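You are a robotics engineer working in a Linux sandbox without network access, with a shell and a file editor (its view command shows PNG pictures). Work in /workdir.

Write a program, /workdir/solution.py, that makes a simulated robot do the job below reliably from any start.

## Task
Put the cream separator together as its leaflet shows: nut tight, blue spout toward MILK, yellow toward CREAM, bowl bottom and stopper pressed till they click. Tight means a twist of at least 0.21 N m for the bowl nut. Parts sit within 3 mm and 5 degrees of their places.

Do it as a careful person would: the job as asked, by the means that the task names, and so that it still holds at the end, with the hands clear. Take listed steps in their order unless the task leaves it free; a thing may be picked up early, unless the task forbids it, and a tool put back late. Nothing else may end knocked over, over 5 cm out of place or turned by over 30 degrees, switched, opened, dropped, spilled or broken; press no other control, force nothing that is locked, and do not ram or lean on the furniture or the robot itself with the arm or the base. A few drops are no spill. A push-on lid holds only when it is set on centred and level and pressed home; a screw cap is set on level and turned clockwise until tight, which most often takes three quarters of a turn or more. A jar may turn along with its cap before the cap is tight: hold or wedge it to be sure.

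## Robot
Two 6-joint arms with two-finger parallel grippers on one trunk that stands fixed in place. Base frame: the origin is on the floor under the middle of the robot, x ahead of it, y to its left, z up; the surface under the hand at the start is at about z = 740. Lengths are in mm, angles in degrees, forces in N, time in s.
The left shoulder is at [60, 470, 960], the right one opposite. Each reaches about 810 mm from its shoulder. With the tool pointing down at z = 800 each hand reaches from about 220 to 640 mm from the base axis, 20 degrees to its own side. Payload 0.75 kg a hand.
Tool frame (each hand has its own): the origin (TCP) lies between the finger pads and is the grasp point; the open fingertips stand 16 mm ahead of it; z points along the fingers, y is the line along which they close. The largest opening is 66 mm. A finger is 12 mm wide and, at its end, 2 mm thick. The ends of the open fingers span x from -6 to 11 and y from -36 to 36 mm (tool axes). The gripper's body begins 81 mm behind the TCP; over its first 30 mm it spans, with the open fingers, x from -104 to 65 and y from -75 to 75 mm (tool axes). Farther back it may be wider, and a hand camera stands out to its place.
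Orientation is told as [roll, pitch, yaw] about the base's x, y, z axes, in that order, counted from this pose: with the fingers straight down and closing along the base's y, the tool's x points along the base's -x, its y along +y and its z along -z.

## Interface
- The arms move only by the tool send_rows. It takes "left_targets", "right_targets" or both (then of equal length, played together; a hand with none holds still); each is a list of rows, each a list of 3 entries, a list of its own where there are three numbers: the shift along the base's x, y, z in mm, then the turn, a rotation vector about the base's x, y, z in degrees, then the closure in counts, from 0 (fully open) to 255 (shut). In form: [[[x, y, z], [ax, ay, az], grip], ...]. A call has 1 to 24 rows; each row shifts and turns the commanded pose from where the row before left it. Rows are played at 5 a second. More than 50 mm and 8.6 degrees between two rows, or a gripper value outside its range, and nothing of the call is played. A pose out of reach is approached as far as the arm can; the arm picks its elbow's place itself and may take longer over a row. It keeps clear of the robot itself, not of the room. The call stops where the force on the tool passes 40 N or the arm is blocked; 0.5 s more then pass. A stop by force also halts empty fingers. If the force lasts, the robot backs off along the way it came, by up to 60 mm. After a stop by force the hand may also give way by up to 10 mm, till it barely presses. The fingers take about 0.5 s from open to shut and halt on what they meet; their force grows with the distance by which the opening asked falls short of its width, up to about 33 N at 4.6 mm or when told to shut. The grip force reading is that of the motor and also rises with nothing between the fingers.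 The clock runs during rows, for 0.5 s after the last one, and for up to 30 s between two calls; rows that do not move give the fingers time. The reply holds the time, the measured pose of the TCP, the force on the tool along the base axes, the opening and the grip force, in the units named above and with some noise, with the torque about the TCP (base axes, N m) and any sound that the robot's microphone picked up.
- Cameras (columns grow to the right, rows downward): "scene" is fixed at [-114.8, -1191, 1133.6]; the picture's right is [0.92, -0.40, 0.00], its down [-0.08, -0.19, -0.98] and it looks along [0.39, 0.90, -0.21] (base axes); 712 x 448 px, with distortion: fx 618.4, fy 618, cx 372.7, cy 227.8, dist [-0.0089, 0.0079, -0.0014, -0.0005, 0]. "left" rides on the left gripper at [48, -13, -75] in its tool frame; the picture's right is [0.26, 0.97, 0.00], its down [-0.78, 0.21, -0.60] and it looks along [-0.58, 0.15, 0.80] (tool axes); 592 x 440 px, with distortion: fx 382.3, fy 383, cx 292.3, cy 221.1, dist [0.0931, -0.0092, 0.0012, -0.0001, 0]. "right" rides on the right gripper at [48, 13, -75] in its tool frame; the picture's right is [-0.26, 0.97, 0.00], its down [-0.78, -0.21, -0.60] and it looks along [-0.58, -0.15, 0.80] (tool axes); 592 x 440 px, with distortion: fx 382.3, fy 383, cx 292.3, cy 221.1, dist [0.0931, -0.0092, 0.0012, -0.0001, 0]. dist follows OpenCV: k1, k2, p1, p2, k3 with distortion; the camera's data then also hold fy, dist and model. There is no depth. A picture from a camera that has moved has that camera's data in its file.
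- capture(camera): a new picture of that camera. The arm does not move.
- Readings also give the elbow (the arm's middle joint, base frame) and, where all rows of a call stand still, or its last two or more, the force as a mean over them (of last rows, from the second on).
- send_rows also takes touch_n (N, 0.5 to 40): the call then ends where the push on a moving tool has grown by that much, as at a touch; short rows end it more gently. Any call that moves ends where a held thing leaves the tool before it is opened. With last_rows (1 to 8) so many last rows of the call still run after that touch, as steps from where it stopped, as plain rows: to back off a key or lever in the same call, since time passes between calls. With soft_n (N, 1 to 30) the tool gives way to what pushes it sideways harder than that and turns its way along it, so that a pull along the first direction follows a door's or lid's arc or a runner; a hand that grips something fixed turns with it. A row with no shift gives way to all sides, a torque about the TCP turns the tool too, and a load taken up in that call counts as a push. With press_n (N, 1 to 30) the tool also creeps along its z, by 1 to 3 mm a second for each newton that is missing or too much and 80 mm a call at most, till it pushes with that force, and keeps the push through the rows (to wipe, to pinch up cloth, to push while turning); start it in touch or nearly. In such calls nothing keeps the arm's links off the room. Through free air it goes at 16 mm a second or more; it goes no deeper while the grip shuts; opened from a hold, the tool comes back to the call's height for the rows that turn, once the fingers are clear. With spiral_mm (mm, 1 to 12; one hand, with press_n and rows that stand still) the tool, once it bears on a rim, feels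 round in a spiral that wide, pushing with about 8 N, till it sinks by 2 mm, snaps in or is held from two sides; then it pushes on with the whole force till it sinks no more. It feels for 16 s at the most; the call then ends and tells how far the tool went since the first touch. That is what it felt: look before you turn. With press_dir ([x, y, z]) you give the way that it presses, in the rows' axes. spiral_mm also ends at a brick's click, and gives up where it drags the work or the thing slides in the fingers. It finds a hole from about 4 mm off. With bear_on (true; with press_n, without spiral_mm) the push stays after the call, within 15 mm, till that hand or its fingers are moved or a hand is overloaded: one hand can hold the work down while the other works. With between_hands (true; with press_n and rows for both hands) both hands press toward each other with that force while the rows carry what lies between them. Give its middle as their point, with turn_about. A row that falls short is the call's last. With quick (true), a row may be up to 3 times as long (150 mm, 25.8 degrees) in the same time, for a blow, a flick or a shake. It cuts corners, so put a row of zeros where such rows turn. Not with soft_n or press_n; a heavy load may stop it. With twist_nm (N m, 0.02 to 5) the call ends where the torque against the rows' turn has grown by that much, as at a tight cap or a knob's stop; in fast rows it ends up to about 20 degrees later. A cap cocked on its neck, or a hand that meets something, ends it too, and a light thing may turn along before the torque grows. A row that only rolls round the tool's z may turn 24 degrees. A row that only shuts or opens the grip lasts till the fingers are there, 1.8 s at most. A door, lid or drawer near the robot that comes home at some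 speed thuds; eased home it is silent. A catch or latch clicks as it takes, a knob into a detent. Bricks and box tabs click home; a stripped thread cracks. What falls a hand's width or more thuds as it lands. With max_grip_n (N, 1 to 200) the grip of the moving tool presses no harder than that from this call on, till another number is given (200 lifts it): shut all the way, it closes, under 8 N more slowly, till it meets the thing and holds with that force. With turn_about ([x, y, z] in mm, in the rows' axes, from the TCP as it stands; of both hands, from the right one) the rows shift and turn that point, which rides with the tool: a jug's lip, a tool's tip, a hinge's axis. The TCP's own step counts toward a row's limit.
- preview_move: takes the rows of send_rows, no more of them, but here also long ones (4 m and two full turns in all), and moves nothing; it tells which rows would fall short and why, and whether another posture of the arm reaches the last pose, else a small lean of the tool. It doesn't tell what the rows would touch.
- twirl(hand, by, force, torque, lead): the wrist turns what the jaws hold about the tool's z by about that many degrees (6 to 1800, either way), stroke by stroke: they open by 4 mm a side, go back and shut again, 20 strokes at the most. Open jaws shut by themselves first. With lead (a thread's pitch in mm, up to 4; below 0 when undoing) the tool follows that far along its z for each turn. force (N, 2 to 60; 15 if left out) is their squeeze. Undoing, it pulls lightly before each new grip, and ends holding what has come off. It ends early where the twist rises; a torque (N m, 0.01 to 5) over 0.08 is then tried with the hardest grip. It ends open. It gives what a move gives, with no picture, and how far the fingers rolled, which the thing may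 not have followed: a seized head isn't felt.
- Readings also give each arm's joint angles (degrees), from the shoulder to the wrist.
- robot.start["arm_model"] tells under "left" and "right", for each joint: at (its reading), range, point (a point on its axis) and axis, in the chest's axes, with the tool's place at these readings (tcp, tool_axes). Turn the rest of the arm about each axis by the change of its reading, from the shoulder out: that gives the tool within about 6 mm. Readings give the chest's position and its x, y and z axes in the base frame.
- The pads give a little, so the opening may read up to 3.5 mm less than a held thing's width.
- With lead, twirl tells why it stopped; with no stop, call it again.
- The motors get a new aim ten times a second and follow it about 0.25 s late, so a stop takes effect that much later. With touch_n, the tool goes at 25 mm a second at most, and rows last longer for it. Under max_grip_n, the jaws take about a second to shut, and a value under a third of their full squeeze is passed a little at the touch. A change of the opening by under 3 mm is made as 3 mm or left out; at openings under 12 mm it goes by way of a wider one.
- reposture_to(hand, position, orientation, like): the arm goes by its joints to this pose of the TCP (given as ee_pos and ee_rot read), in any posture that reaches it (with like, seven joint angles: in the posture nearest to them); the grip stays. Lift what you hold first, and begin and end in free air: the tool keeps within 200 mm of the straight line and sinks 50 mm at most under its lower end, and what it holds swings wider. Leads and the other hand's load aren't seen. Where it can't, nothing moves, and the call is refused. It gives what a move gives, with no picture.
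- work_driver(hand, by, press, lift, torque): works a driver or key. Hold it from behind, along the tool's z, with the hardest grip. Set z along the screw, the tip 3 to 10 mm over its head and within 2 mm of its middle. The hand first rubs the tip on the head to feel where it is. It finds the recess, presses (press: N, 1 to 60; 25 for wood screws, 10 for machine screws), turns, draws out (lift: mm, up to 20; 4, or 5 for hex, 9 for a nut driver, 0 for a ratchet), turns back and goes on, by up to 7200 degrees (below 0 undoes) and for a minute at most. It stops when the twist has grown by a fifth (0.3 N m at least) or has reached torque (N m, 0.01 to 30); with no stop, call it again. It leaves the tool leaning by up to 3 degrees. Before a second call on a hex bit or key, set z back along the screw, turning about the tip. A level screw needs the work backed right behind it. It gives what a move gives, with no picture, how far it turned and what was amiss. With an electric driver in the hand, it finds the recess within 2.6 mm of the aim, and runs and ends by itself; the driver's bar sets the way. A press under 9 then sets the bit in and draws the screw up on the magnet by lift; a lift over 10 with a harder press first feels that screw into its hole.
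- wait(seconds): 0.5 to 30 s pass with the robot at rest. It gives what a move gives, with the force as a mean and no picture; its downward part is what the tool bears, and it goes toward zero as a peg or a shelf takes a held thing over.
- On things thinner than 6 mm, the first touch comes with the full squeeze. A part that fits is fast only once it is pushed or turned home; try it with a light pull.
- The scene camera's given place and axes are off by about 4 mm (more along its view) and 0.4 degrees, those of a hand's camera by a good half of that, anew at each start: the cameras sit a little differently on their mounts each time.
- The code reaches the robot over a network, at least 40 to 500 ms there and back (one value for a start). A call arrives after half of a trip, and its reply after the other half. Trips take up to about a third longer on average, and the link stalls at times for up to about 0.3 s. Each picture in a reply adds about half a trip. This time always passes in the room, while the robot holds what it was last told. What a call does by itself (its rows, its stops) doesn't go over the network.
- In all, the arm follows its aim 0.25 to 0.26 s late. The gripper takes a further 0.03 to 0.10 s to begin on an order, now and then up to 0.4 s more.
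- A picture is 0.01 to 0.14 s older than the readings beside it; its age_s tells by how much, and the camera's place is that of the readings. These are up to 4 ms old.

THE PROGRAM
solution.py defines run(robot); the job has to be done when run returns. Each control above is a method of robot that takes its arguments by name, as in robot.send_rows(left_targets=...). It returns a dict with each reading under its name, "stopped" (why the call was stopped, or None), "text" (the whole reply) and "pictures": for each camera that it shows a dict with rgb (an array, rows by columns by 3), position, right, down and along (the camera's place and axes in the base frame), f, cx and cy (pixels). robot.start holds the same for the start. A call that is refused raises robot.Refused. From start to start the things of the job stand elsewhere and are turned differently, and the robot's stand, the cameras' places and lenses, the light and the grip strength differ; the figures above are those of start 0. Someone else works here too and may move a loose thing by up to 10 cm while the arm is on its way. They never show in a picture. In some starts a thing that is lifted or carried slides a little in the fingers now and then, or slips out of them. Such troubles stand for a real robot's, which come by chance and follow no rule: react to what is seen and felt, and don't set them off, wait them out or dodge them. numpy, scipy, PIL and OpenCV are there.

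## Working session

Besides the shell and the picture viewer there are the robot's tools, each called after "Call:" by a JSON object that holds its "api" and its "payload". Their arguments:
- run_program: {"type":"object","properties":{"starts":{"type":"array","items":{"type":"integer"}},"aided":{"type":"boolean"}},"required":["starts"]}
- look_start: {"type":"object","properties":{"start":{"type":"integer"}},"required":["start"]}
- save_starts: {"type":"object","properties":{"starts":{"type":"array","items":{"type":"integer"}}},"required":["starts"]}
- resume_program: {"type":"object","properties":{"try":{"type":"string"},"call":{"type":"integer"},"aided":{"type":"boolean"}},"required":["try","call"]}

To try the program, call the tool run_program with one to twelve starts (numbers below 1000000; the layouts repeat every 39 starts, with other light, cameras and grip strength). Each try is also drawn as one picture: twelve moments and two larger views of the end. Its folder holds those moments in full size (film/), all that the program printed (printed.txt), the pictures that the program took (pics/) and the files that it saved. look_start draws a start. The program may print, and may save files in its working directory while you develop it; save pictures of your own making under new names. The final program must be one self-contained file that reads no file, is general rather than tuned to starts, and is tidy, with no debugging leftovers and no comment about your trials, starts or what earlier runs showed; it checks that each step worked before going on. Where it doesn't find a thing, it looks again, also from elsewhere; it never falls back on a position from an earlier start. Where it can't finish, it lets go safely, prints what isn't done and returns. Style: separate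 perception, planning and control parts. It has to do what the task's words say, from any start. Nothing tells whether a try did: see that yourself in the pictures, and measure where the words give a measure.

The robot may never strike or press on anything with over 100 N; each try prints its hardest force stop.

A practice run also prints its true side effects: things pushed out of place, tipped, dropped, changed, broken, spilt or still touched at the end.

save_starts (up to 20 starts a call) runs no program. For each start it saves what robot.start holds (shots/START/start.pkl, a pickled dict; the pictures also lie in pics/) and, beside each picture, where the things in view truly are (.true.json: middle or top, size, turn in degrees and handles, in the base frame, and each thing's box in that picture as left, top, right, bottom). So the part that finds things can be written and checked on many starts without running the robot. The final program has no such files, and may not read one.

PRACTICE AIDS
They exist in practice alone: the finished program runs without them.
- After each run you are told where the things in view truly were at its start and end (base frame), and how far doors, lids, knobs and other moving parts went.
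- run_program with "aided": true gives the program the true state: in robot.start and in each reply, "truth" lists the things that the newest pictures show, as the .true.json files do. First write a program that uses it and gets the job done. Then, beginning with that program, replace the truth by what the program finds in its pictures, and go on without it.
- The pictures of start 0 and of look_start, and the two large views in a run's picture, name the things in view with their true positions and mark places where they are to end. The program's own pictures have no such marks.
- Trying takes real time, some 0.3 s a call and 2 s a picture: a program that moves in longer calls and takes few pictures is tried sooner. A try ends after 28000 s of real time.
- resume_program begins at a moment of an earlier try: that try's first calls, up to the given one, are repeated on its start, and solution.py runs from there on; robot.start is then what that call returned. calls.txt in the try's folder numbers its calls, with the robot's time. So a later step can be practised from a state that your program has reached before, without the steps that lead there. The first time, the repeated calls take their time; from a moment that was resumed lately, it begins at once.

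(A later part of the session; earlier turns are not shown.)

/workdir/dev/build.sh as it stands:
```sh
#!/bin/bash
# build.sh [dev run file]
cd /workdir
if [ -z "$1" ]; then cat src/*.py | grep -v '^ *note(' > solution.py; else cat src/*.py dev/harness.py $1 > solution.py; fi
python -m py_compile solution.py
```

```bash
cd /workdir; cat src/50_control.py
```

```text
# ======================================================================================
# Control: one arm
# ======================================================================================

class Stopped(Trouble):
    """The robot ended a move early."""


class Impasse(Trouble):
    """A trouble that another attempt is not likely to overcome."""


class Link:
    """The line to the robot; keeps the newest readings."""

    def __init__(self, robot):
        self.robot = robot
        self.readings = robot.start
        self.heard = []

    @property
    def clicked(self):
        return any("click" in sound or "snap" in sound for sound in self.heard)

    def call(self, control, **arguments):
        try:
            reply = getattr(self.robot, control)(**arguments)
        except self.robot.Refused as refusal:
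            raise Trouble(f"the robot refused {control}: {refusal}") from refusal
        if "time_s" in reply:
            self.readings = reply
        if reply.get("heard"):
            self.heard.append(str(reply["heard"]))
        return reply


class Arm:
    """Moves one hand to true poses.

    A joint sags under the arm's weight, and it only starts once its command leads it by its friction band. The
    arm keeps count of each joint's command, adds sag and band to it, and learns from where the joints come to rest.
    """

    SAG = np.array([0.73, 0.4, 0.2]) * DEG
    BAND = np.array([0.11, 0.2, 0.45, 0.18, 0.24, 0.12]) * DEG
    STICKING = np.array([0.1, 0.15, 0.13, 0.15, 0.15, 0.15]) * DEG
    STILL = np.array([0.025, 0.03, 0.04, 0.07, 0.06, 0.15]) * DEG
    STIFFNESS = np.array([60.0, 350, 260, 80, 75, 20])
    FULL_OPENING = 66.0

    def __init__(self, link, side):
        start = link.robot.start
        self.link, self.side = link, side
        self.model = ArmModel(start["arm_model"][side], np.array(start["chest position"]))
        self.grip = 0
        self.q = self._read_joints()
        self.bias = np.zeros(6)
        self.trust = np.zeros(6)
        self.sent = self.q + self._rest(self.q)

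    def reading(self, name):
        return self.link.readings[f"{self.side}_{name}"]

    def read_pose(self):
        rotation = Rotation.from_euler("xyz", self.reading("ee_rot"), degrees=True).as_matrix()
        return pose(self.reading("ee_pos"), rotation) @ pointing_down()

    def _read_joints(self):
        return self.model.read_joints(self.read_pose())

    @property
    def pose(self):
        return self.model.hand_pose(self.q)

    @property
    def opening(self):
        return self.reading("opening")

    @property
    def force(self):
        return np.array(self.reading("ft_force"))

    @property
    def twist(self):
        """The torque against turning clockwise about the fingers' direction."""
        return -np.array(self.reading("wrist_torque")) @ self.read_pose()[:3, 2]

    def refresh(self):
        self.q = self._read_joints()

    def _rest(self, q):
        """The command's lead that just holds the joints where they are."""
        lead = self.bias.copy()
        lead[self.model.SAGGING] -= self.SAG * self.model.loads(q)
        return lead

    def _band(self, q):
        return self.BAND + np.eye(6)[1] * 0.5 * DEG * abs(self.model.loads(q)[0])

    @property
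    def slack(self):
        """The part of the command's lead that friction and contacts take up."""
        return wrap(self.sent - self.q - self._rest(self.q))

    def _rows(self, commands):
        """Rows that take the command from where it stands through these joint angles."""
        tools = self.model.read_pose(np.vstack([self.sent, commands]))
        rows = []
        for before, after in zip(tools, tools[1:]):
            step = difference(after, before) / [1, 1, 1, DEG, DEG, DEG]
            count = int(max(np.linalg.norm(step[:3]) / 48, np.linalg.norm(step[3:]) / 8.3)) + 1
            rows += [[(step[:3] / count).tolist(), (step[3:] / count).tolist(), self.grip]] * count
        return rows

    def command(self, commands, **options):
        """Plays joint commands as they are."""
        rows = self._rows(commands)
        for first in range(0, len(rows), 24):
            reply = self.link.call("send_rows", **{self.side + "_targets": rows[first:first + 24]}, **options)
            stop = reply["stopped"] or next((str(reply[key]) for key in reply if "out of reach" in key), None)
            if stop:
                self.lose_count()
                raise Stopped(f"the {self.side} arm: {stop}")
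        self.refresh()
        self.sent = commands[-1]

    def lose_count(self):
        """After a stop, or a move that the robot made by itself, the command's place is not known."""
        self.refresh()
        self.bias, self.trust = np.zeros(6), np.zeros(6)
        self.sent = self.q + self._rest(self.q)

    def follow(self, path, free=True, **options):
        """Runs through joint angles. With free, nothing but friction is taken to hold the joints back."""
        if np.isnan(path).any():
            raise Trouble(f"the {self.side} arm can't reach there")
        self.refresh()
        slack, mark = self.slack, self.q.copy()
        way, since, commands = np.zeros(6), self.q.copy(), []
        for q in path:
            moves = np.abs(q - mark) > self.STILL
            new_way = np.where(moves, np.sign(q - mark), way)
            since = np.where(new_way != way, mark, since)
            way, mark = new_way, np.where(moves, q, mark)
            band, long = self._band(mark), np.clip(np.abs(mark - since) / (3 * DEG), 0, 1)
            pushing = way * np.clip(way * slack, band * (0.8 + 0.2 * long), band + self.STICKING * (1 - long))
            slack = np.where(moves, pushing, slack)
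            commands.append(mark + self._rest(mark) + slack)
        self.command(np.array(commands), **options)
        if free:
            sliding = way * (self.q - since) > 0.25 * DEG
            self.trust = np.where(sliding, np.minimum(self.trust + 1, 3), self.trust)
            band = self._band(self.q)
            beyond = self.slack - np.clip(self.slack, -band - self.STICKING, band + self.STICKING)
            self.bias += np.where(sliding, (self.slack - way * band) / np.maximum(self.trust, 1), beyond / 2)

    @staticmethod
    def _shares(count):
        """Shares of a way in even steps that shorten at the end."""
        steps = np.r_[np.ones(count - 1), 0.65, 0.35] if count > 1 else np.ones(1)
        return np.cumsum(steps) / steps.sum()

    def line(self, goal, step=25.0, free=True):
        """A straight move of the hand."""
        self.refresh()
        start = self.pose
        way = difference(goal, start)
        count = int(max(np.linalg.norm(way[:3]) / step, np.linalg.norm(way[3:]) / (5 * DEG))) + 1
        path = self.model.joints(np.array([nudged(start, way * s) for s in self._shares(count)]))
        self.follow(path, free)

    def retreat(self, goal, free=True):
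        """A straight move as far towards a pose as the arm reaches."""
        poses = nudged(self.pose, np.outer(np.linspace(1, 0.2, 5), difference(goal, self.pose)))
        for hand in poses[np.isfinite(self.model.joints(poses)).all(axis=1)][:1]:
            self.line(hand, free=free)

    def settle(self, goal, point=(0, 0, 0), across=0.8, up=1.0):
        """A straight move, repeated until a point of the hand frame is within the tolerances of its goal."""
        point = np.asarray(point, float)
        for done in range(7):
            self.line(goal)
            miss = (apply(self.pose, point) - apply(goal, point)) / (1 + 0.15 * done)
            askew = np.linalg.norm(difference(self.pose, goal)[3:])
            if (np.hypot(*miss[:2]) < across and abs(miss[2]) < up and askew < 0.8 * DEG) or np.linalg.norm(self.force) > 16:
                break

    def push(self, force, point):
        """Leans with this force on a point of the hand frame: each joint's command leads by what that takes."""
        self.refresh()
        torques = self.model.jacobian(self.q, apply(self.pose, point))[:3].T @ force / 1000
        lead = torques / self.STIFFNESS
        with suppress(Stopped):
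            self.command([self.q + self._rest(self.q) + lead + np.clip(lead, -self._band(self.q), self._band(self.q))])

    def relax(self):
        self.push(np.zeros(3), np.zeros(3))

    def swing(self, postures):
        """A move through postures, straight in joint space from each to the next."""
        self.refresh()
        path, last = [], self.q
        for q in postures:
            way = difference(self.model.read_pose(q), self.model.read_pose(last))
            count = int(max(np.linalg.norm(way[:3]) / 32, np.linalg.norm(way[3:]) / (6.5 * DEG),
                            np.abs(q - last).max() / (7 * DEG))) + 1
            path += [last + (q - last) * s for s in self._shares(count)]
            last = q
        self.follow(path)

    def set_opening(self, opening):
        """Moves the fingers; once more if the jolt of their touch has stopped them."""
        self.refresh()
        self.grip = int(np.clip(round(255 * (1 - opening / self.FULL_OPENING)), 0, 255))
        try:
            self.command([self.sent])
        except Stopped:
            self.command([self.sent])
```

```bash
cd /workdir; sed -n 1,400p src/60_skills.py
```

```text
# ======================================================================================
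# Control: moving about and looking
# ======================================================================================

class Explorer:
    """Both arms with their cameras, and what they know of the table. One arm works at a time."""

    SURVEY = {"right": ((330, -520), (570, -500), (570, -290), (330, -310), (330, -100), (570, -90)),
              "left": ((330, 260), (600, 300), (540, 170), (570, 0), (330, 50))}

    def __init__(self, robot):
        self.link = Link(robot)
        self.arms = {side: Arm(self.link, side) for side in HANDS}
        self.cameras = {side: Camera(arm.model, robot.start["pictures"][side], arm.read_pose())
                        for side, arm in self.arms.items()}
        self.scene = Scene(list(self.cameras.values()))
        self.side = "left"
        self.load = None

    @property
    def arm(self):
        return self.arms[self.side]

    @property
    def planner(self):
        return Planner(self.cameras, self.scene.things + self.scene.fixtures)

    def travel(self, q):
        arm = self.arm
        arm.refresh()
        if np.isnan(q).any():
            raise Trouble(f"the {self.side} arm can't reach there")
        arm.swing(self.planner.route(self.side, arm.q, q, arm.opening, self.load))

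    def go_to(self, hand):
        self.travel(self.arm.model.joints(hand))

    def open_up(self):
        """Opens the fingers as wide as there is room for, which clears the camera's view."""
        arm, planner = self.arm, self.planner
        for opening in np.arange(arm.FULL_OPENING, arm.opening + 3, -8):
            if planner.gaps(self.side, arm.q[None], opening)[0] > 7:
                return arm.set_opening(opening)

    def park(self):
        shoulder = self.arm.model.shoulder
        outwards = 15 * DEG * np.sign(shoulder[1])
        self.go_to(pose(shoulder + [250, 250 * outwards, 10], pointing_down(outwards)))

    def use(self, side):
        """Takes the other arm out of the way first."""
        if side != self.side:
            self.park()
            self.side = side

    def picture(self):
        data = self.link.call("capture", camera=self.side)["pictures"][self.side]
        return Picture.read(self.cameras[self.side], data, self.arm.opening)

    def look(self):
        picture = self.picture()
        self.scene.update(picture)
        return picture

    def go_see(self, point, distance, sides=HANDS, shun=(), side_on=UP):
        """Takes a camera to where it shows the point; False if there is no such place."""
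        postures = {side: self.arms[side].q for side in sides}
        view = self.planner.view(postures, point, distance, shun, side_on)
        if view is not None:
            self.use(view[0])
            self.travel(view[1])
            self.open_up()
        return view is not None

    def survey(self):
        """Looks over the table, which also calibrates cameras and arms. Returns the pictures."""
        self.scene.fixtures = [Thing("leaflet", shift(600, y, TABLE), None) for y in (-430, 0, 430)]
        pictures = []
        for side, spots in self.SURVEY.items():
            own = [self.picture() for spot in spots if self.go_see(np.r_[spot, TABLE], 310, [side])]
            self.cameras[side].find_mount(own)
            pictures += own
        self.scene.survey(pictures)
        return pictures

    def search(self, kinds, views):
        """Looks from place after place until no thing of these kinds is missing. Returns the pictures."""
        pictures = []
        for done in range(views):
            if not set(kinds) & set(self.scene.missing()):
                break
            spot = self.scene.likeliest_spot()
            note("search", missing=self.scene.missing(), spot=spot)
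            if self.go_see(spot, (270, 220)[done % 2], shun=[picture.eye[:3, 3] for picture in pictures]):
                pictures.append(self.look())
                note("searched", missing=self.scene.missing(), draw=(pictures[-1], [(t.shape, t.pose) for t in self.scene.things if t.shown_in(pictures[-1])]))
                for kind in self.scene.lost(kinds):
                    if (lead := self.scene.trace(kind, pictures[-1:])) is not None:
                        self.look_round(kind, lead, pictures[-1:])
            for kind in self.scene.lost(kinds) if done == 1 else ():
                self.look_round(kind, self.scene.summit(), [])
            self.scene.rule_out(spot)
        return pictures

    def look_round(self, kind, point, pictures):
        """Looks at a point, or where a lost part then seems to be, from side after side until two pictures agree."""
        views = 4
        while self.scene.lost([kind]) and len(pictures) < views:
            if not self.go_see(point, 220, shun=[picture.eye[:3, 3] for picture in pictures]):
                break
            pictures.append(self.look())
            if self.scene.lost([kind]) and (lead := self.scene.trace(kind, pictures[-4:])) is not None:
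                point, views = lead, min(max(views, len(pictures) + 2), 6)

    def find_nozzle(self, thing):
        """Looks at a thing until it is plain which way it points."""
        eyes = []
        while thing.turn_unknown and len(eyes) < 4 and self.go_see(thing.place + 30 * UP, 280, shun=eyes):
            eyes.append(self.look().eye[:3, 3])
            note("nozzle", votes=thing.votes.max())


# ======================================================================================
# Control: taking, lowering and letting go
# ======================================================================================

class Handler(Explorer):
    """Handles parts. The load is the held part's kind and its pose in the hand frame."""

    PUSHES = (8, 14, 19, 23, 27, 31, 35, 39)

    def __init__(self, robot):
        super().__init__(robot)
        self.grip = None
        self.clear_height = 0.0

    @property
    def load_pose(self):
        return self.arm.pose @ self.load[1]

    @property
    def foot(self):
        return self.load[1][:3, 3]

    @property
    def height(self):
        return self.load_pose[2, 3] - TABLE

    def hand_for(self, at):
        return at @ inverse(self.load[1])

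    def _set_load(self, load):
        self.load, self.scene.in_hand = load, load and load[0]

    def _feels_load(self):
        return -4 < self.arm.opening - self.grip.width < 2.5 and self.arm.opening > 0.25 * self.grip.width

    def grasp(self, thing, carry):
        self.use(carry.side)
        arm, self.grip = self.arm, carry.grip
        self.go_to(thing.pose @ carry.pick @ shift(z=-APPROACH))
        self.open_up()
        thing = self._sight_before_grip(thing)
        arm.set_opening(carry.grip.wide)
        arm.line(thing.pose @ carry.pick @ shift(z=-24))
        thing = self._sight_before_grip(thing, sure=True)
        goal = thing.pose @ carry.pick
        for back in (12, 5):
            arm.line(goal @ shift(z=-back))
        arm.settle(goal, across=1.3)
        note("at grip", miss=difference(arm.pose, goal))
        self.scene.remove(thing)
        self._set_load((thing.kind, inverse(arm.pose) @ thing.pose))
        self.clear_height = thing.place[2] + self.planner.rise(thing) - TABLE
        arm.set_opening(0)
        note("closed", miss=difference(arm.pose, goal), opening=arm.opening, width=carry.grip.width, f=arm.force)
        if not self._feels_load():
            raise Trouble(f"the fingers closed to {arm.opening:.1f} mm")
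        self._set_load((thing.kind, inverse(carry.place) if thing.kind == "stopper" else inverse(arm.pose) @ thing.pose))

    def take(self, thing, carry):
        self.grasp(thing, carry)
        self.lift_clear()
        self.inspect()

    def _sight_before_grip(self, thing, sure=False):
        planned, picture = thing.pose, self.look()
        note("before grip", there=thing in self.scene.things, fresh=thing.shown_in(picture), s=thing.sightings and thing.sightings[-1].support, share=thing.sightings and thing.sightings[-1].share, off=difference(thing.pose, planned), votes=thing.votes.max(), draw=(picture, [(thing.shape, thing.pose)]))
        if thing.shown_in(picture):
            thing = self.scene.renew(thing)
        elif not sure or thing not in self.scene.things:
            self.scene.remove(thing)
            self.scene.suspect(thing.place)
            raise Trouble("the part isn't where it was")
        if np.linalg.norm(difference(thing.pose, planned)[3:]) > 10 * DEG:
            raise Trouble("the part points another way than it seemed to")
        return thing

    def inspect(self):
        """Finds how the load lies in the hand, and refines the scene with the same picture. False if it isn't seen."""
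        picture, (kind, in_hand) = self.picture(), self.load
        if not self._feels_load():
            raise Trouble("the part has left the fingers")
        seen = find_held(picture, Thing(kind, self.arm.model.hand_pose(picture.q) @ in_hand, None))
        if seen:
            self._set_load((kind, seen.in_hand))
            self.scene.update(picture, [Thing(kind, seen.pose, None)])
        return bool(seen)

    def sink(self, at, near=0.7):
        """Lowers the load until it is near a pose, or something bears it. Returns how far above that it stays."""
        tries = 0
        while tries < 2 and (above := self.load_pose[2, 3] - at[2, 3]) > near:
            self.arm.line(self.hand_for(shift(z=max(above - 8, 0) - 1) @ at), step=4, free=False)
            note("in", miss=difference(self.load_pose, at), f=self.arm.force)
            tries = tries + 1 if above - (self.load_pose[2, 3] - at[2, 3]) < 1 else 0
        return self.load_pose[2, 3] - at[2, 3]

    def lift_clear(self):
        """Draws the load up, off what it stood on."""
        hand, at, way = self.arm.pose, self.load_pose, self.clear_height - self.height
        for z in np.linspace(0, way, int(way // 27) + 2)[1:] if way > 3 else ():
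            self.arm.line(lifted(hand, at, z), step=9, free=False)

    def let_go(self):
        arm = self.arm
        arm.relax()
        arm.set_opening(self.grip.narrow)
        self._set_load(None)
        self.back_off()

    def back_off(self):
        arm = self.arm
        hand = arm.pose
        for back in (8, 20, 45):
            arm.retreat(hand @ shift(z=-back))
        self.open_up()

    def set_down(self, spot, place):
        """Sets the load on the table, with the hand about at the pose place on it."""
        kind, hand = self.load[0], spot.pose @ place

        def aim():
            return spot.pose if SHAPES[kind].boxes else aimed(pose(spot.pose[:3, 3], hand @ self.load[1]), spot.pose[:3, 2])

        self.go_to(self.hand_for(shift(z=spot.above) @ aim()))
        self.clear_height = self.height
        self.inspect()
        self.arm.line(self.hand_for(shift(z=14) @ aim()))
        self.arm.line(self.hand_for(shift(z=5) @ aim()))
        if self.sink(aim()) > 7:
            raise Trouble("something lies where the part was to be set down")
        thing = Thing.on_table(kind, self.load_pose)
        thing.pose = aimed(self.load_pose, thing.pose[:3, 2])
        self.let_go()
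        self.scene.things.append(thing)
        if not thing.shown_in(self.look()):
            self.scene.remove(thing)
            self.scene.suspect(thing.place)

    def press(self, point, lowest):
        """Pushes a point of the hand frame down harder and harder until it clicks, but not below lowest."""
        arm = self.arm
        for force in self.PUSHES:
            if self.link.clicked or arm.force[2] > 33 or apply(arm.pose, point)[2] < lowest:
                break
            arm.push(-force * UP, point)
            note("push", F=force, z=apply(arm.pose, point)[2] - TABLE, f=arm.force)
        arm.relax()


# ======================================================================================
# Control: the assembly
# ======================================================================================

class Assembler(Handler):
    """Works through the leaflet's steps."""

    PITCH = 1.8
    TIGHT = 0.21
    AMPLE = 1.5 * TIGHT

    def __init__(self, robot):
        super().__init__(robot)
        self.base = self.milk = self.area = None
        self.topmost = None
        self.attempt = 0

    # ---------------------------------------------------------------- finding out

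    def prepare(self):
        pictures = self.survey()
        pictures += self.search(["base"], 8)
        for base in self.scene.all_of("base"):
            pictures += [self.picture() for side in HANDS[::-1] if self.go_see(base.place, 290, [side])]
            self.scene.survey(pictures)
        if not self.scene.all_of("base"):
            raise Trouble("the separator's base isn't to be seen")
        self.base = self.scene.all_of("base")[0]
        self.base.placed = True
        self.scene.fixtures = [find_leaflet(self.base, pictures)]
        pictures += self.search(KINDS, 14)
        self.scene.fixtures += [Thing("rest", pose(np.r_[ring.place[:2], TABLE]), None)
                                for ring in self.scene.all_of("ring")]
        self.area = self.scene.outline()
        self.milk = self.read_label(pictures)

    def read_label(self, pictures):
        """The way that the label points to MILK, if need be from a look at one side of the base after another."""
        sides = list(turn(2, np.array([205, 155, 180, 90, 270, 0]) * DEG)[:, :3, 0])
        while (milk := milk_heading(self.base, pictures)) is None:
            if not sides:
                raise Trouble("the label on the base can't be read")
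            outwards = sides.pop(0)
            if self.go_see(self.base.place + 50 * outwards + 25 * UP, 210, side_on=unit(outwards + 0.9 * UP)):
                pictures.append(self.look())
        return milk

    def candidates(self, step):
        """The loose things that would do for a step."""
        loose = self.scene.loose(step.kind)
        if step.kind != "disc" or not loose:
            return loose
        if "disc" in self.scene.missing():
            brass = [disc for disc in loose if disc.paleness < 0.35]
        else:
            brass = [min(loose, key=lambda disc: disc.paleness)]
        return [disc for disc in loose if (disc in brass) == ("brass" in step.name)]

    def on_stack(self, kind):
        return [thing for thing in self.scene.all_of(kind) if thing.placed][-1]

    def seat(self, step, give=0.0):
        """The pose of a step's part at home on the part that it fits onto, and by give nearer the base's axis."""
        off = (self.on_stack(step.onto).place - self.base.place)[:2]
        return shift(*unit(off) * max(np.linalg.norm(off) - give, 0)) @ seat_of(step, self.base, self.milk)

    # ---------------------------------------------------------------- fetching

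    def fetch(self, step):
        """Takes a step's part so that it can go to its seat, if need be by way of a spot on the table."""
        goal = goal_of(step, self.base, self.milk)
        for hop in range(4):
            self.search([step.kind], 14)
            for thing in self.candidates(step):
                self.find_nozzle(thing)
            planner, things = self.planner, self.candidates(step)
            if not things:
                raise Impasse("the part isn't to be seen")
            carry, thing = min(((planner.carry(thing, goal), thing) for thing in things),
                               key=lambda option: option[0].cost if option[0] else np.inf)
            direct = carry.cost if carry else np.inf
            relay = direct > 3.5 + 2 * hop and planner.relay(thing, goal, self.area, planner)
            if not carry and not relay and thing.shape.boxes and lean(thing.pose) > 45 * DEG:
                relay = planner.relay(thing, goal, self.area, planner, on_side=True)
            note("plan", direct=direct, relay=relay and relay[0], side=carry and carry.side, tilt=carry and np.arccos(-carry.place[2, 2]) / DEG)
            if relay and relay[0] + 2 < direct:
                self.move(thing, *relay[1:])
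            elif carry:
                self.take(thing, carry)
                return goal, carry
            else:
                break
        raise Impasse("no arm can bring the part to its place")

    def move(self, thing, spot, carry):
        note("move", kind=thing.kind, start=thing.place, to=spot.pose[:3, 3], side=carry.side, cost=carry.cost)
        self.take(thing, carry)
        self.set_down(spot, carry.place)

    def planner_before(self, step):
        """A planner for the table as it will be when a step is due."""
        earlier = STEPS[len([thing for thing in self.scene.things if thing.placed]) - 1:STEPS.index(step)]
        stacked = [Thing(other.kind, seat_of(other, self.base, self.milk), None) for other in earlier]
        for thing in stacked:
            thing.placed = True
        used = {other.kind for other in earlier} - {step.kind}
        return self.planner.changed([thing for kind in used for thing in self.scene.loose(kind)], stacked)

    def make_room(self, step):
        """Moves away later parts that would be hard to get at once this step's part is on."""
        following = STEPS[STEPS.index(step) + 1:]
        self.search([later.kind for later in following], 6)
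        for later in following:
            for thing in self.candidates(later) if later.kind != step.kind else ():
                if np.linalg.norm(thing.place - self.base.place) > 230:
                    continue
                due = self.planner_before(later)
                if due.pick_cost(thing) < 4:
                    continue
                now, then = self.planner.pick_cost(thing), self.planner_before(following[0]).pick_cost(thing)
                note("room", kind=thing.kind, now=now, then=then)
                if now < 3 or now + 0.3 < then:
                    relay = self.planner.relay(thing, goal_of(later, self.base, self.milk), self.area, due)
                    if relay:
                        self.move(thing, *relay[1:])

    # ---------------------------------------------------------------- fitting
```

```bash
cd /workdir; sed -n 401,800p src/60_skills.py
```

```text
    def insert(self, step, goal, carry):
        """Brings the load over its seat and lowers it onto that, feeling round if it catches on a rim."""
        arm, hand = self.arm, goal.pose @ carry.place
        end = step.seat + step.drop + step.thread

        def aim(height, off=(0, 0)):
            seat = self.seat(step, give=0.5 if height > step.entry else 1.2)
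            turned = seat if SHAPES[step.kind].boxes else aimed(hand @ self.load[1], UP)
            return pose(np.r_[seat[:2, 3] + off, TABLE + height], turned)

        top = end + goal.above
        self.go_to(self.hand_for(aim(top)))
        self.clear_height = top
        if not self.inspect():
            raise Trouble("the part doesn't show in the hand")
        for z in sorted({top - 7, *np.arange(step.entry + 8, top - 15, 22)}, reverse=True):
            arm.line(self.hand_for(aim(z)), step=12)
            note("down", z=z, miss=difference(self.load_pose, aim(z)), f=arm.force)
        offs = twist_grid(*[steps(3, 0.25)] * 2)[:, :2]
        odds = np.exp(-(offs ** 2).sum(axis=1) / 2.5)
        for _ in range(14):
            off = offs[odds.argmax()]
            self.inspect()
            arm.settle(self.hand_for(aim(step.entry + 2.5, off)), self.foot)
            note("entry", miss=difference(self.load_pose, aim(step.entry + 2.5)), f=arm.force)
            if step.kind == "ring":
                return arm.settle(self.hand_for(aim(end)), self.foot)
            above = self.load_pose
            arm.line(self.hand_for(aim(step.entry - 4.5, off)), step=4, free=False)
            note("in", miss=difference(self.load_pose, aim(step.entry - 4)), f=arm.force)
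            tried = ((above + self.load_pose) / 2 - aim(top))[:2, 3]
            odds *= 1 - 0.7 * np.exp(-((offs - tried) ** 2).sum(axis=1) / 1.7)
            if self.height < step.entry - 1.7:
                short = self.sink(aim(end), 2 if step.drop else 0.7)
                aside = np.linalg.norm((self.load_pose - aim(end))[:2, 3])
                if short < min((step.entry - end) / 2, 4) and (not step.thread or aside < 3.2):
                    return
            arm.line(self.hand_for(aim(step.entry + 7)), step=6, free=False)
        raise Trouble("the part doesn't go down to its seat")

    def find_seated(self, step, picture):
        """A step's part as the picture shows it on or near its seat, or None."""
        thing = Thing(step.kind, self.seat(step), None)
        if step.kind == "stopper" and unit(picture.eye[:3, 3] - thing.place)[2] > np.cos(8 * DEG):
            return None
        others = [other for other in self.scene.things if other.placed and other is not self.topmost]
        found = find_near(picture, thing, others, 3 if step.play else 1.5, 7 + step.thread)
        note("seated", off=found and difference(found.pose, thing.pose), draw=(picture, [(thing.shape, found.pose)] if found else []))
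        return found

    def sight_seated(self, step):
        """Looks for a step's part on the stack, from where the hand is and then from better places."""
        seat, shape, found = self.seat(step), SHAPES[step.kind], []
        top = apply(seat, np.array([50 * bool(shape.boxes), 0, shape.height]))
        eyes = [top + 190 * UP]
        for attempt in range(3):
            if attempt and not self.go_see(top, 190, shun=eyes):
                break
            picture = self.picture()
            eyes.append(picture.eye[:3, 3])
            thing = self.find_seated(step, picture)
            self.scene.update(picture)
            found += [thing] if thing else []
            if thing and (is_down(thing, seat) or len(found) > 1):
                return thing
        return found[0] if found else None

    # ---------------------------------------------------------------- the nut

    def turn_nut(self, nut, sweep, **options):
        """Turns the hand about the nut's axis, clockwise, and follows the thread."""
        arm = self.arm
        angles = np.linspace(0, sweep, int(abs(sweep) / (8 * DEG)) + 2)[1:]
        poses = about(nut.pose, -angles) @ arm.pose
        poses[:, 2, 3] -= self.PITCH * np.maximum(angles, 0) / (2 * np.pi)
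        arm.follow(arm.model.joints(poses), free=sweep < 0, **options)

    def nip_up(self, nut, idle):
        """Turns by small steps, which bound the twist. Returns the twist that the nut has borne twice.

        The fingers slide over the knurls, so the twist that they pass on rises and falls.
        """
        twists = [0.0]
        while len(twists) < 2 or (len(twists) < 16 and sorted(twists)[-2] < self.AMPLE):
            self.turn_nut(nut, 4 * DEG)
            twists.append(self.arm.twist - idle)
        note("nip", twists=np.array(twists), idle=idle)
        return sorted(twists)[-2]

    def tighten(self, step):
        """Screws the nut down stroke by stroke, and nips it up."""
        nut, seat = self.find_seated(step, self.picture()) or self.sight_seated(step), self.seat(step)
        if nut is None:
            raise Trouble("the nut doesn't show on its thread")

        def raise_to(z):
            nut.pose = shift(z=np.clip(z - seat[2, 3], 0, step.thread)) @ seat

        raise_to(nut.place[2])
        side, hand, sweep = self.planner.stroke(nut)
        note("stroke", side=side, sweep=sweep / DEG, tilt=np.arccos(-hand[2, 2]) / DEG)
        self.use(side)
        arm, self.grip = self.arm, GRIPS["nut"]
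        self.go_to(nut.pose @ hand @ shift(z=-45))
        arm.set_opening(self.grip.narrow)
        arm.line(nut.pose @ hand @ shift(z=-15))
        snug, idle, nips = False, [0.06], []
        for _ in range(int(9 * 2 * np.pi / sweep) + 6):
            arm.settle(nut.pose @ hand, across=1.2, up=1.2)
            seen = self.find_seated(step, self.picture())
            if seen is not None:
                raise_to((seen.place[2] + nut.place[2]) / 2)
            arm.set_opening(0)
            if not self._feels_load():
                raise Trouble(f"the fingers closed to {arm.opening:.1f} mm")
            start = heading(arm.pose[:3, 1])
            if snug:
                nips.append(self.nip_up(nut, np.percentile(idle, 40)))
                if nips[-1] >= self.AMPLE or sum(nip > 1.15 * self.TIGHT for nip in nips) >= 3:
                    return self.let_go()
                snug = nips[-1] > 0.5 * self.TIGHT
            else:
                try:
                    self.turn_nut(nut, sweep, twist_nm=0.18)
                    idle.append(arm.twist)
                    snug = nut.place[2] < seat[2, 3] + 0.3
                except Stopped:
                    snug = True
                note("turned", twist=arm.twist, snug=snug, f=arm.force, z=nut.place[2] - TABLE)
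            turned = wrap(start - heading(arm.pose[:3, 1]) - sweep / 2) + sweep / 2
            raise_to(nut.place[2] - self.PITCH * turned / (2 * np.pi))
            arm.relax()
            arm.set_opening(self.grip.narrow)
            self.turn_nut(nut, -turned)
        raise Trouble("the nut doesn't get tight")

    # ---------------------------------------------------------------- the job

    def reach_down(self, side, hand):
        """Brings the shut fingers down to just above a pose."""
        self.use(side)
        self.arm.set_opening(0)
        self.go_to(shift(z=35) @ hand)
        self.arm.line(shift(z=12) @ hand)
        self.arm.settle(shift(z=4) @ hand)

    def withdraw(self, hand):
        for z in (10, 35):
            self.arm.retreat(shift(z=z) @ hand, free=z > 10)
        self.open_up()

    def press_home(self, thing):
        """Presses on the top of a part on the stack with the shut fingers."""
        top = apply(thing.pose, thing.shape.height * UP)
        side, hand = self.planner.poke(top, [self.topmost])
        self.reach_down(side, hand)
        self.arm.line(shift(z=-2) @ hand, step=4, free=False)
        note("poked", z=self.arm.pose[2, 3] - TABLE, miss=difference(self.arm.pose, hand), f=self.arm.force)
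        self.press(apply(inverse(hand), top), top[2] - 8)
        self.withdraw(hand)

    def nudge_ring(self, ring, seat):
        """Pushes the low side of a ring that hangs on the boss inwards, so that its high side slips off that."""
        low = heading(ring.pose[:3, 2])
        inwards = -np.array([np.cos(low), np.sin(low), 0])
        foot = max(ring.place[2] - ring.shape.radius * np.sin(lean(ring.pose)), seat[2, 3])
        way = 11 + max((seat[:3, 3] - ring.place) @ inwards, 0)
        beside = np.r_[seat[:2, 3], foot + 1.5] - (ring.shape.radius - 0.5 + way) * inwards
        side, hand = self.planner.poke(beside, [self.base, self.on_stack("bottom"), self.topmost], low + np.array([90, -90]) * DEG)
        self.reach_down(side, hand)
        self.arm.settle(hand)
        for inside in (way - 5, way, 0):
            self.arm.line(pose(inside * inwards) @ hand, step=4, free=False)
            note("nudge", miss=difference(self.arm.pose, pose(inside * inwards) @ hand), low=low / DEG, f=self.arm.force)
        self.withdraw(hand)

    def put_on(self, step):
        self.make_room(step)
        self.insert(step, *self.fetch(step))
        if step.clicks and step.onto == "base":
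            self.press(self.foot, TABLE + step.seat - 3)
        if step.thread:
            self.arm.push(-4 * UP, self.foot)
            self.turn_nut(Thing(step.kind, aimed(self.load_pose, UP), None), 60 * DEG)
        try:
            self.let_go()
        finally:
            self.stack(step)

    def stack(self, step):
        """Enters a step's part in the scene as standing in its seat."""
        self.topmost = Thing(step.kind, self.seat(step), spread(1, 1, 0.5))
        self.topmost.placed = True
        self.scene.things.append(self.topmost)

    def finish(self, step):
        """Tightens or presses home a part that is on the stack, and checks by sight that it sits in its place."""
        if step.thread:
            self.tighten(step)
        seat, thing = self.seat(step), self.sight_seated(step)
        if thing and step.clicks and not self.link.clicked:
            self.press_home(thing)
            if not self.link.clicked:
                raise Trouble("the part doesn't click")
            thing = self.sight_seated(step)
        for _ in range(4):
            if thing and step.kind == "ring" and not is_down(thing, seat):
                self.nudge_ring(thing, seat)
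                thing = self.sight_seated(step)
        if not thing or not is_down(thing, seat):
            raise Trouble("the part doesn't show in its seat")
        if step.play:
            note("misfit", share=misfit(thing, seat_of(step, self.base, self.milk)), off=difference(thing.pose, seat_of(step, self.base, self.milk)))
            if not self.sits_well(step, thing):
                raise Trouble("the part stands askew in its seat")
            self.topmost.pose = pose(np.r_[thing.place[:2], seat[2, 3]], aimed(thing.pose, UP))

    def sits_well(self, step, thing):
        """At first, leaves a good margin for what comes on top."""
        allowed = min(0.75 + 0.05 * self.attempt, 0.9) if step.play else np.inf
        return is_down(thing, self.seat(step)) and misfit(thing, seat_of(step, self.base, self.milk)) < allowed

    def free_hand(self):
        """Sets down what the hand holds, or else opens it, and takes it away from things."""
        arm = self.arm
        arm.relax()
        if self.load and self._feels_load():
            self.lift_clear()
            self.inspect()
            spot = self.planner.refuge(self.side, Thing(self.load[0], self.load_pose, None), self.load[1], self.grip, self.area)
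            return self.set_down(*spot)
        self.drop_load()

    def drop_load(self):
        arm = self.arm
        if self.load:
            self.scene.suspect(self.load_pose[:3, 3])
        self._set_load(None)
        if arm.opening < arm.FULL_OPENING - 2:
            arm.set_opening(max(arm.opening, self.grip.narrow))
            self.back_off()

    def recover(self, step):
        """After a trouble: frees the hand and finds out whether the step's part has stayed on the stack."""
        over_seat = self.load and np.linalg.norm((self.load_pose[:3, 3] - self.base.place)[:2]) < 45
        try:
            self.free_hand()
        except Trouble as trouble:
            print(f"{step.name}: {trouble}")
            self.drop_load()
        if self.topmost is None and over_seat and step.kind in self.scene.missing():
            self.stack(step)
        if self.topmost is not None:
            thing = self.sight_seated(step)
            if not (thing and (self.sits_well(step, thing) or step.clicks or step.thread or step.kind == "ring")):
                self.scene.things.remove(self.topmost)
                self.topmost = None
                if thing:
                    self.scene.add_loose(thing)
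                else:
                    self.scene.suspect(self.base.place)

    def do(self, step):
        self.topmost, self.attempt = None, 0
        self.link.heard.clear()
        while self.attempt < 10:
            try:
                if self.attempt:
                    self.recover(step)
                if self.topmost is None:
                    self.put_on(step)
                return self.finish(step)
            except Trouble as trouble:
                print(f"{step.name}: {trouble}")
                note("TROUBLE", why=str(trouble))
                self.attempt += 4 if isinstance(trouble, Impasse) else 1
        raise Trouble(f"gave up on the {step.name}")

    # ---------------------------------------------------------------- the last check

    def sight_stack(self):
        """Looks at the stack from each nozzle's side. The hidden float is taken to have moved with its chamber."""
        pictures = []
        for outwards in turn(2, self.milk + np.array([0, np.pi]))[:, :3, 0]:
            if self.go_see(self.base.place + 60 * outwards + 150 * UP, 280, side_on=unit(outwards + UP)):
                pictures.append(self.look())
        before = self.on_stack("chamber").place
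        for kind in ("blue", "yellow", "chamber", "can"):
            thing = self.on_stack(kind)
            at = find_in_stack(pictures, thing, [other for other in self.scene.things if other is not thing])
            if at is None:
                raise Trouble(f"the {STEP_OF[kind].name} doesn't show in its seat")
            thing.pose = at
        self.on_stack("float").pose = pose(self.on_stack("chamber").place - before) @ self.on_stack("float").pose
        self.on_stack("stopper").pose = self.seat(STEP_OF["stopper"])
        note("checked", draw=(pictures[0], [(t.shape, t.pose) for t in self.scene.things if t.kind in ("blue", "yellow", "can")]))
        note("checked2", draw=(pictures[-1], [(t.shape, t.pose) for t in self.scene.things if t.kind in ("blue", "yellow", "can")]))

    def turn_spout(self, spout, angle):
        side, hands = self.planner.swivel(spout, angle)
        note("swivel", side=side, angle=angle / DEG, tilt=np.arccos(-hands[0][2, 2]) / DEG, hand=hands[0][:3, 2])
        self.reach_down(side, hands[0])
        self.arm.follow(self.arm.model.joints(hands), free=False)
        note("swivelled", miss=difference(self.arm.pose, hands[-1]), f=self.arm.force)
        clear = about(spout.pose, -np.sign(angle) * 7 * DEG) @ hands[-1]
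        self.arm.line(clear, step=5, free=False)
        self.withdraw(clear)

    def centre_stack(self):
        """Slides the can towards the axis, and a little beyond. The parts under it follow within their play."""
        step, chamber, can = STEP_OF["can"], self.on_stack("chamber"), self.on_stack("can")
        way = (self.base.place - (chamber.place + self.on_stack("float").place) / 2)[:2]
        carry = self.planner.carry(can, Goal(can.pose, 0))
        if carry is None:
            raise Trouble("no arm can take hold of the can")
        self.scene.things.remove(can)
        self.scene.add_loose(Thing("can", can.pose, None))
        try:
            self.grasp(self.scene.loose("can")[0], carry)
            self.inspect()
            for beyond in (1.2, 0):
                place = np.r_[chamber.place[:2] + way + beyond * unit(way), TABLE + step.seat + step.drop]
                self.arm.settle(self.hand_for(pose(place, aimed(self.load_pose, UP))), self.foot, across=0.6, up=2)
                note("centred", at=self.load_pose[:3, 3] - self.base.place, aim=place - self.base.place, f=self.arm.force)
        finally:
            self.let_go()
            self.scene.things = [thing for thing in self.scene.things if thing.kind != "can"] + [can]

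    def trim(self):
        """Checks the parts with play once more, since pressing may have shifted or turned them, and sets them right."""
        for done in range(8):
            try:
                self.sight_stack()
                misses = {step: difference(self.on_stack(step.kind).pose, seat_of(step, self.base, self.milk)) for step in STEPS if step.play}
                note("misses", **{step.kind: miss[[0, 1, 5]] / [1, 1, DEG] for step, miss in misses.items()})
                shifted = max(np.hypot(*miss[:2]) for miss in misses.values()) / 3
                spout = max((STEP_OF["blue"], STEP_OF["yellow"]), key=lambda step: abs(misses[step][5]))
                turned = abs(misses[spout][5]) / (5 * DEG)
                if max(shifted, turned) < min(0.78 + 0.03 * done, 0.9):
                    return
                if turned > shifted:
                    self.turn_spout(self.on_stack(spout.kind), -misses[spout][5])
                else:
                    self.centre_stack()
            except Trouble as trouble:
                print(f"last check: {trouble}")
                note("TROUBLE", why=str(trouble))
                self.drop_load()
        raise Trouble("the parts don't all stand true in their seats")

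    def stand_back(self):
        """Lets go of everything and takes both hands away."""
        for action in (self.free_hand, self.drop_load, self.park):
            try:
                action()
            except Trouble as trouble:
                print(f"while standing back: {trouble}")


def run(robot):
    assembler = Assembler(robot)
    left = [step.name for step in STEPS] + ["last check"]
    try:
        assembler.prepare()
        for step in STEPS:
            assembler.do(step)
            left.pop(0)
        assembler.trim()
        left.pop(0)
    except Exception as trouble:
        print(trouble)
        note("FAULT", why=traceback.format_exc())
    assembler.stand_back()
    print("Not done: " + ", ".join(left) if left else "The separator is put together.")
```

```bash
cd /workdir; grep -n "DEG" dev/harness.py; dev/build.sh; python -m pyflakes solution.py 2>&1 | head; awk 'length>120 {print FILENAME": "FNR": "length}' solution.py | wc -l; awk 'length>120 {print FNR": "length": "$0}' solution.py; grep -n "note\b\|traceback" solution.py
```

```text
15:        if isinstance(v,np.ndarray) and v.shape==(6,) and not a.startswith('q'): v=v/[1,1,1,DEG,DEG,DEG]
16:        if isinstance(v,np.ndarray) and a.startswith('q'): v=v/DEG
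python3.13: No module named pyflakes
19
572: 122:             if bent and free[arc].mean() > 0.4 and (found := grown_ellipse(rays, normals, arc, 1 / self.camera.focal[0])):
839: 129:             guesses, doubt, tries = stopper_guesses(picture, plan), spread(5, 8, 3, 5) if rough else spread(5, 1.5, 1.5, 5), None
871: 126:         for aside, way in itertools.product(np.sqrt((high - middle) / (high - low)) * np.outer((1, -1), axes[:, 2]), (1, -1)):
874: 123:             yield from (picture.eye @ pose(r * centre, facing) @ shift(z=-z) for r, z in shape.rims if r > shape.girth / 2)
929: 122:                                   and np.linalg.norm(axis_difference(seen.pose, first.pose) * [1, 1, 1, 40, 40, 40]) < 9])
1285: 121:         return [Hold(abs(tilt - 50 * DEG) / (30 * DEG) if grip is GRIPS[kind] else 2 + abs(tilt - 90 * DEG) / (30 * DEG),
1477: 123:         return self._best_turn(side, goal.pose, hold_turns(kind, goal.pose) @ hold.hand, 0, moves, hold.grip.narrow, close)
1505: 123:         return cheapest([hold.cost for _, hold in options], lambda k: self.pick(options[k][0], thing, options[k][1])[1])[1]
1571: 121:             guess += 2.5 * np.exp(-(np.linalg.norm((spots - spot.pose)[:, :3] * [40, 40, 40, 1], axis=(1, 2)) / 70) ** 2)
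1614: 121:         """The side and the pose in which the shut fingers come down on a point, and can make the onward move from it."""
1621: 123:             options += zip(costs + min(abs(tilt) / (15 * DEG), abs(tilt) / (45 * DEG) + 2) ** 2, [side] * len(q), hands, q)
1687: 121:         """The side and posture for a good look at a point, from the arms' postures; not from near the shunned places."""
1698: 121:             costs = strain(camera.model, q) + 12 * (1 - frames[:, :3, 2] @ side_on) + 0.3 * np.abs(q - start).sum(axis=1)
1968: 125:             if (np.hypot(*miss[:2]) < across and abs(miss[2]) < up and askew < 0.8 * DEG) or np.linalg.norm(self.force) > 16:
2177: 121:         self._set_load((thing.kind, inverse(carry.place) if thing.kind == "stopper" else inverse(arm.pose) @ thing.pose))
2240: 124:             return spot.pose if SHAPES[kind].boxes else aimed(pose(spot.pose[:3, 3], hand @ self.load[1]), spot.pose[:3, 2])
2552: 131:         side, hand = self.planner.poke(beside, [self.base, self.on_stack("bottom"), self.topmost], low + np.array([90, -90]) * DEG)
2611: 128:             spot = self.planner.refuge(self.side, Thing(self.load[0], self.load_pose, None), self.load[1], self.grip, self.area)
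2709: 142:                 misses = {step: difference(self.on_stack(step.kind).pose, seat_of(step, self.base, self.milk)) for step in STEPS if step.play}
```

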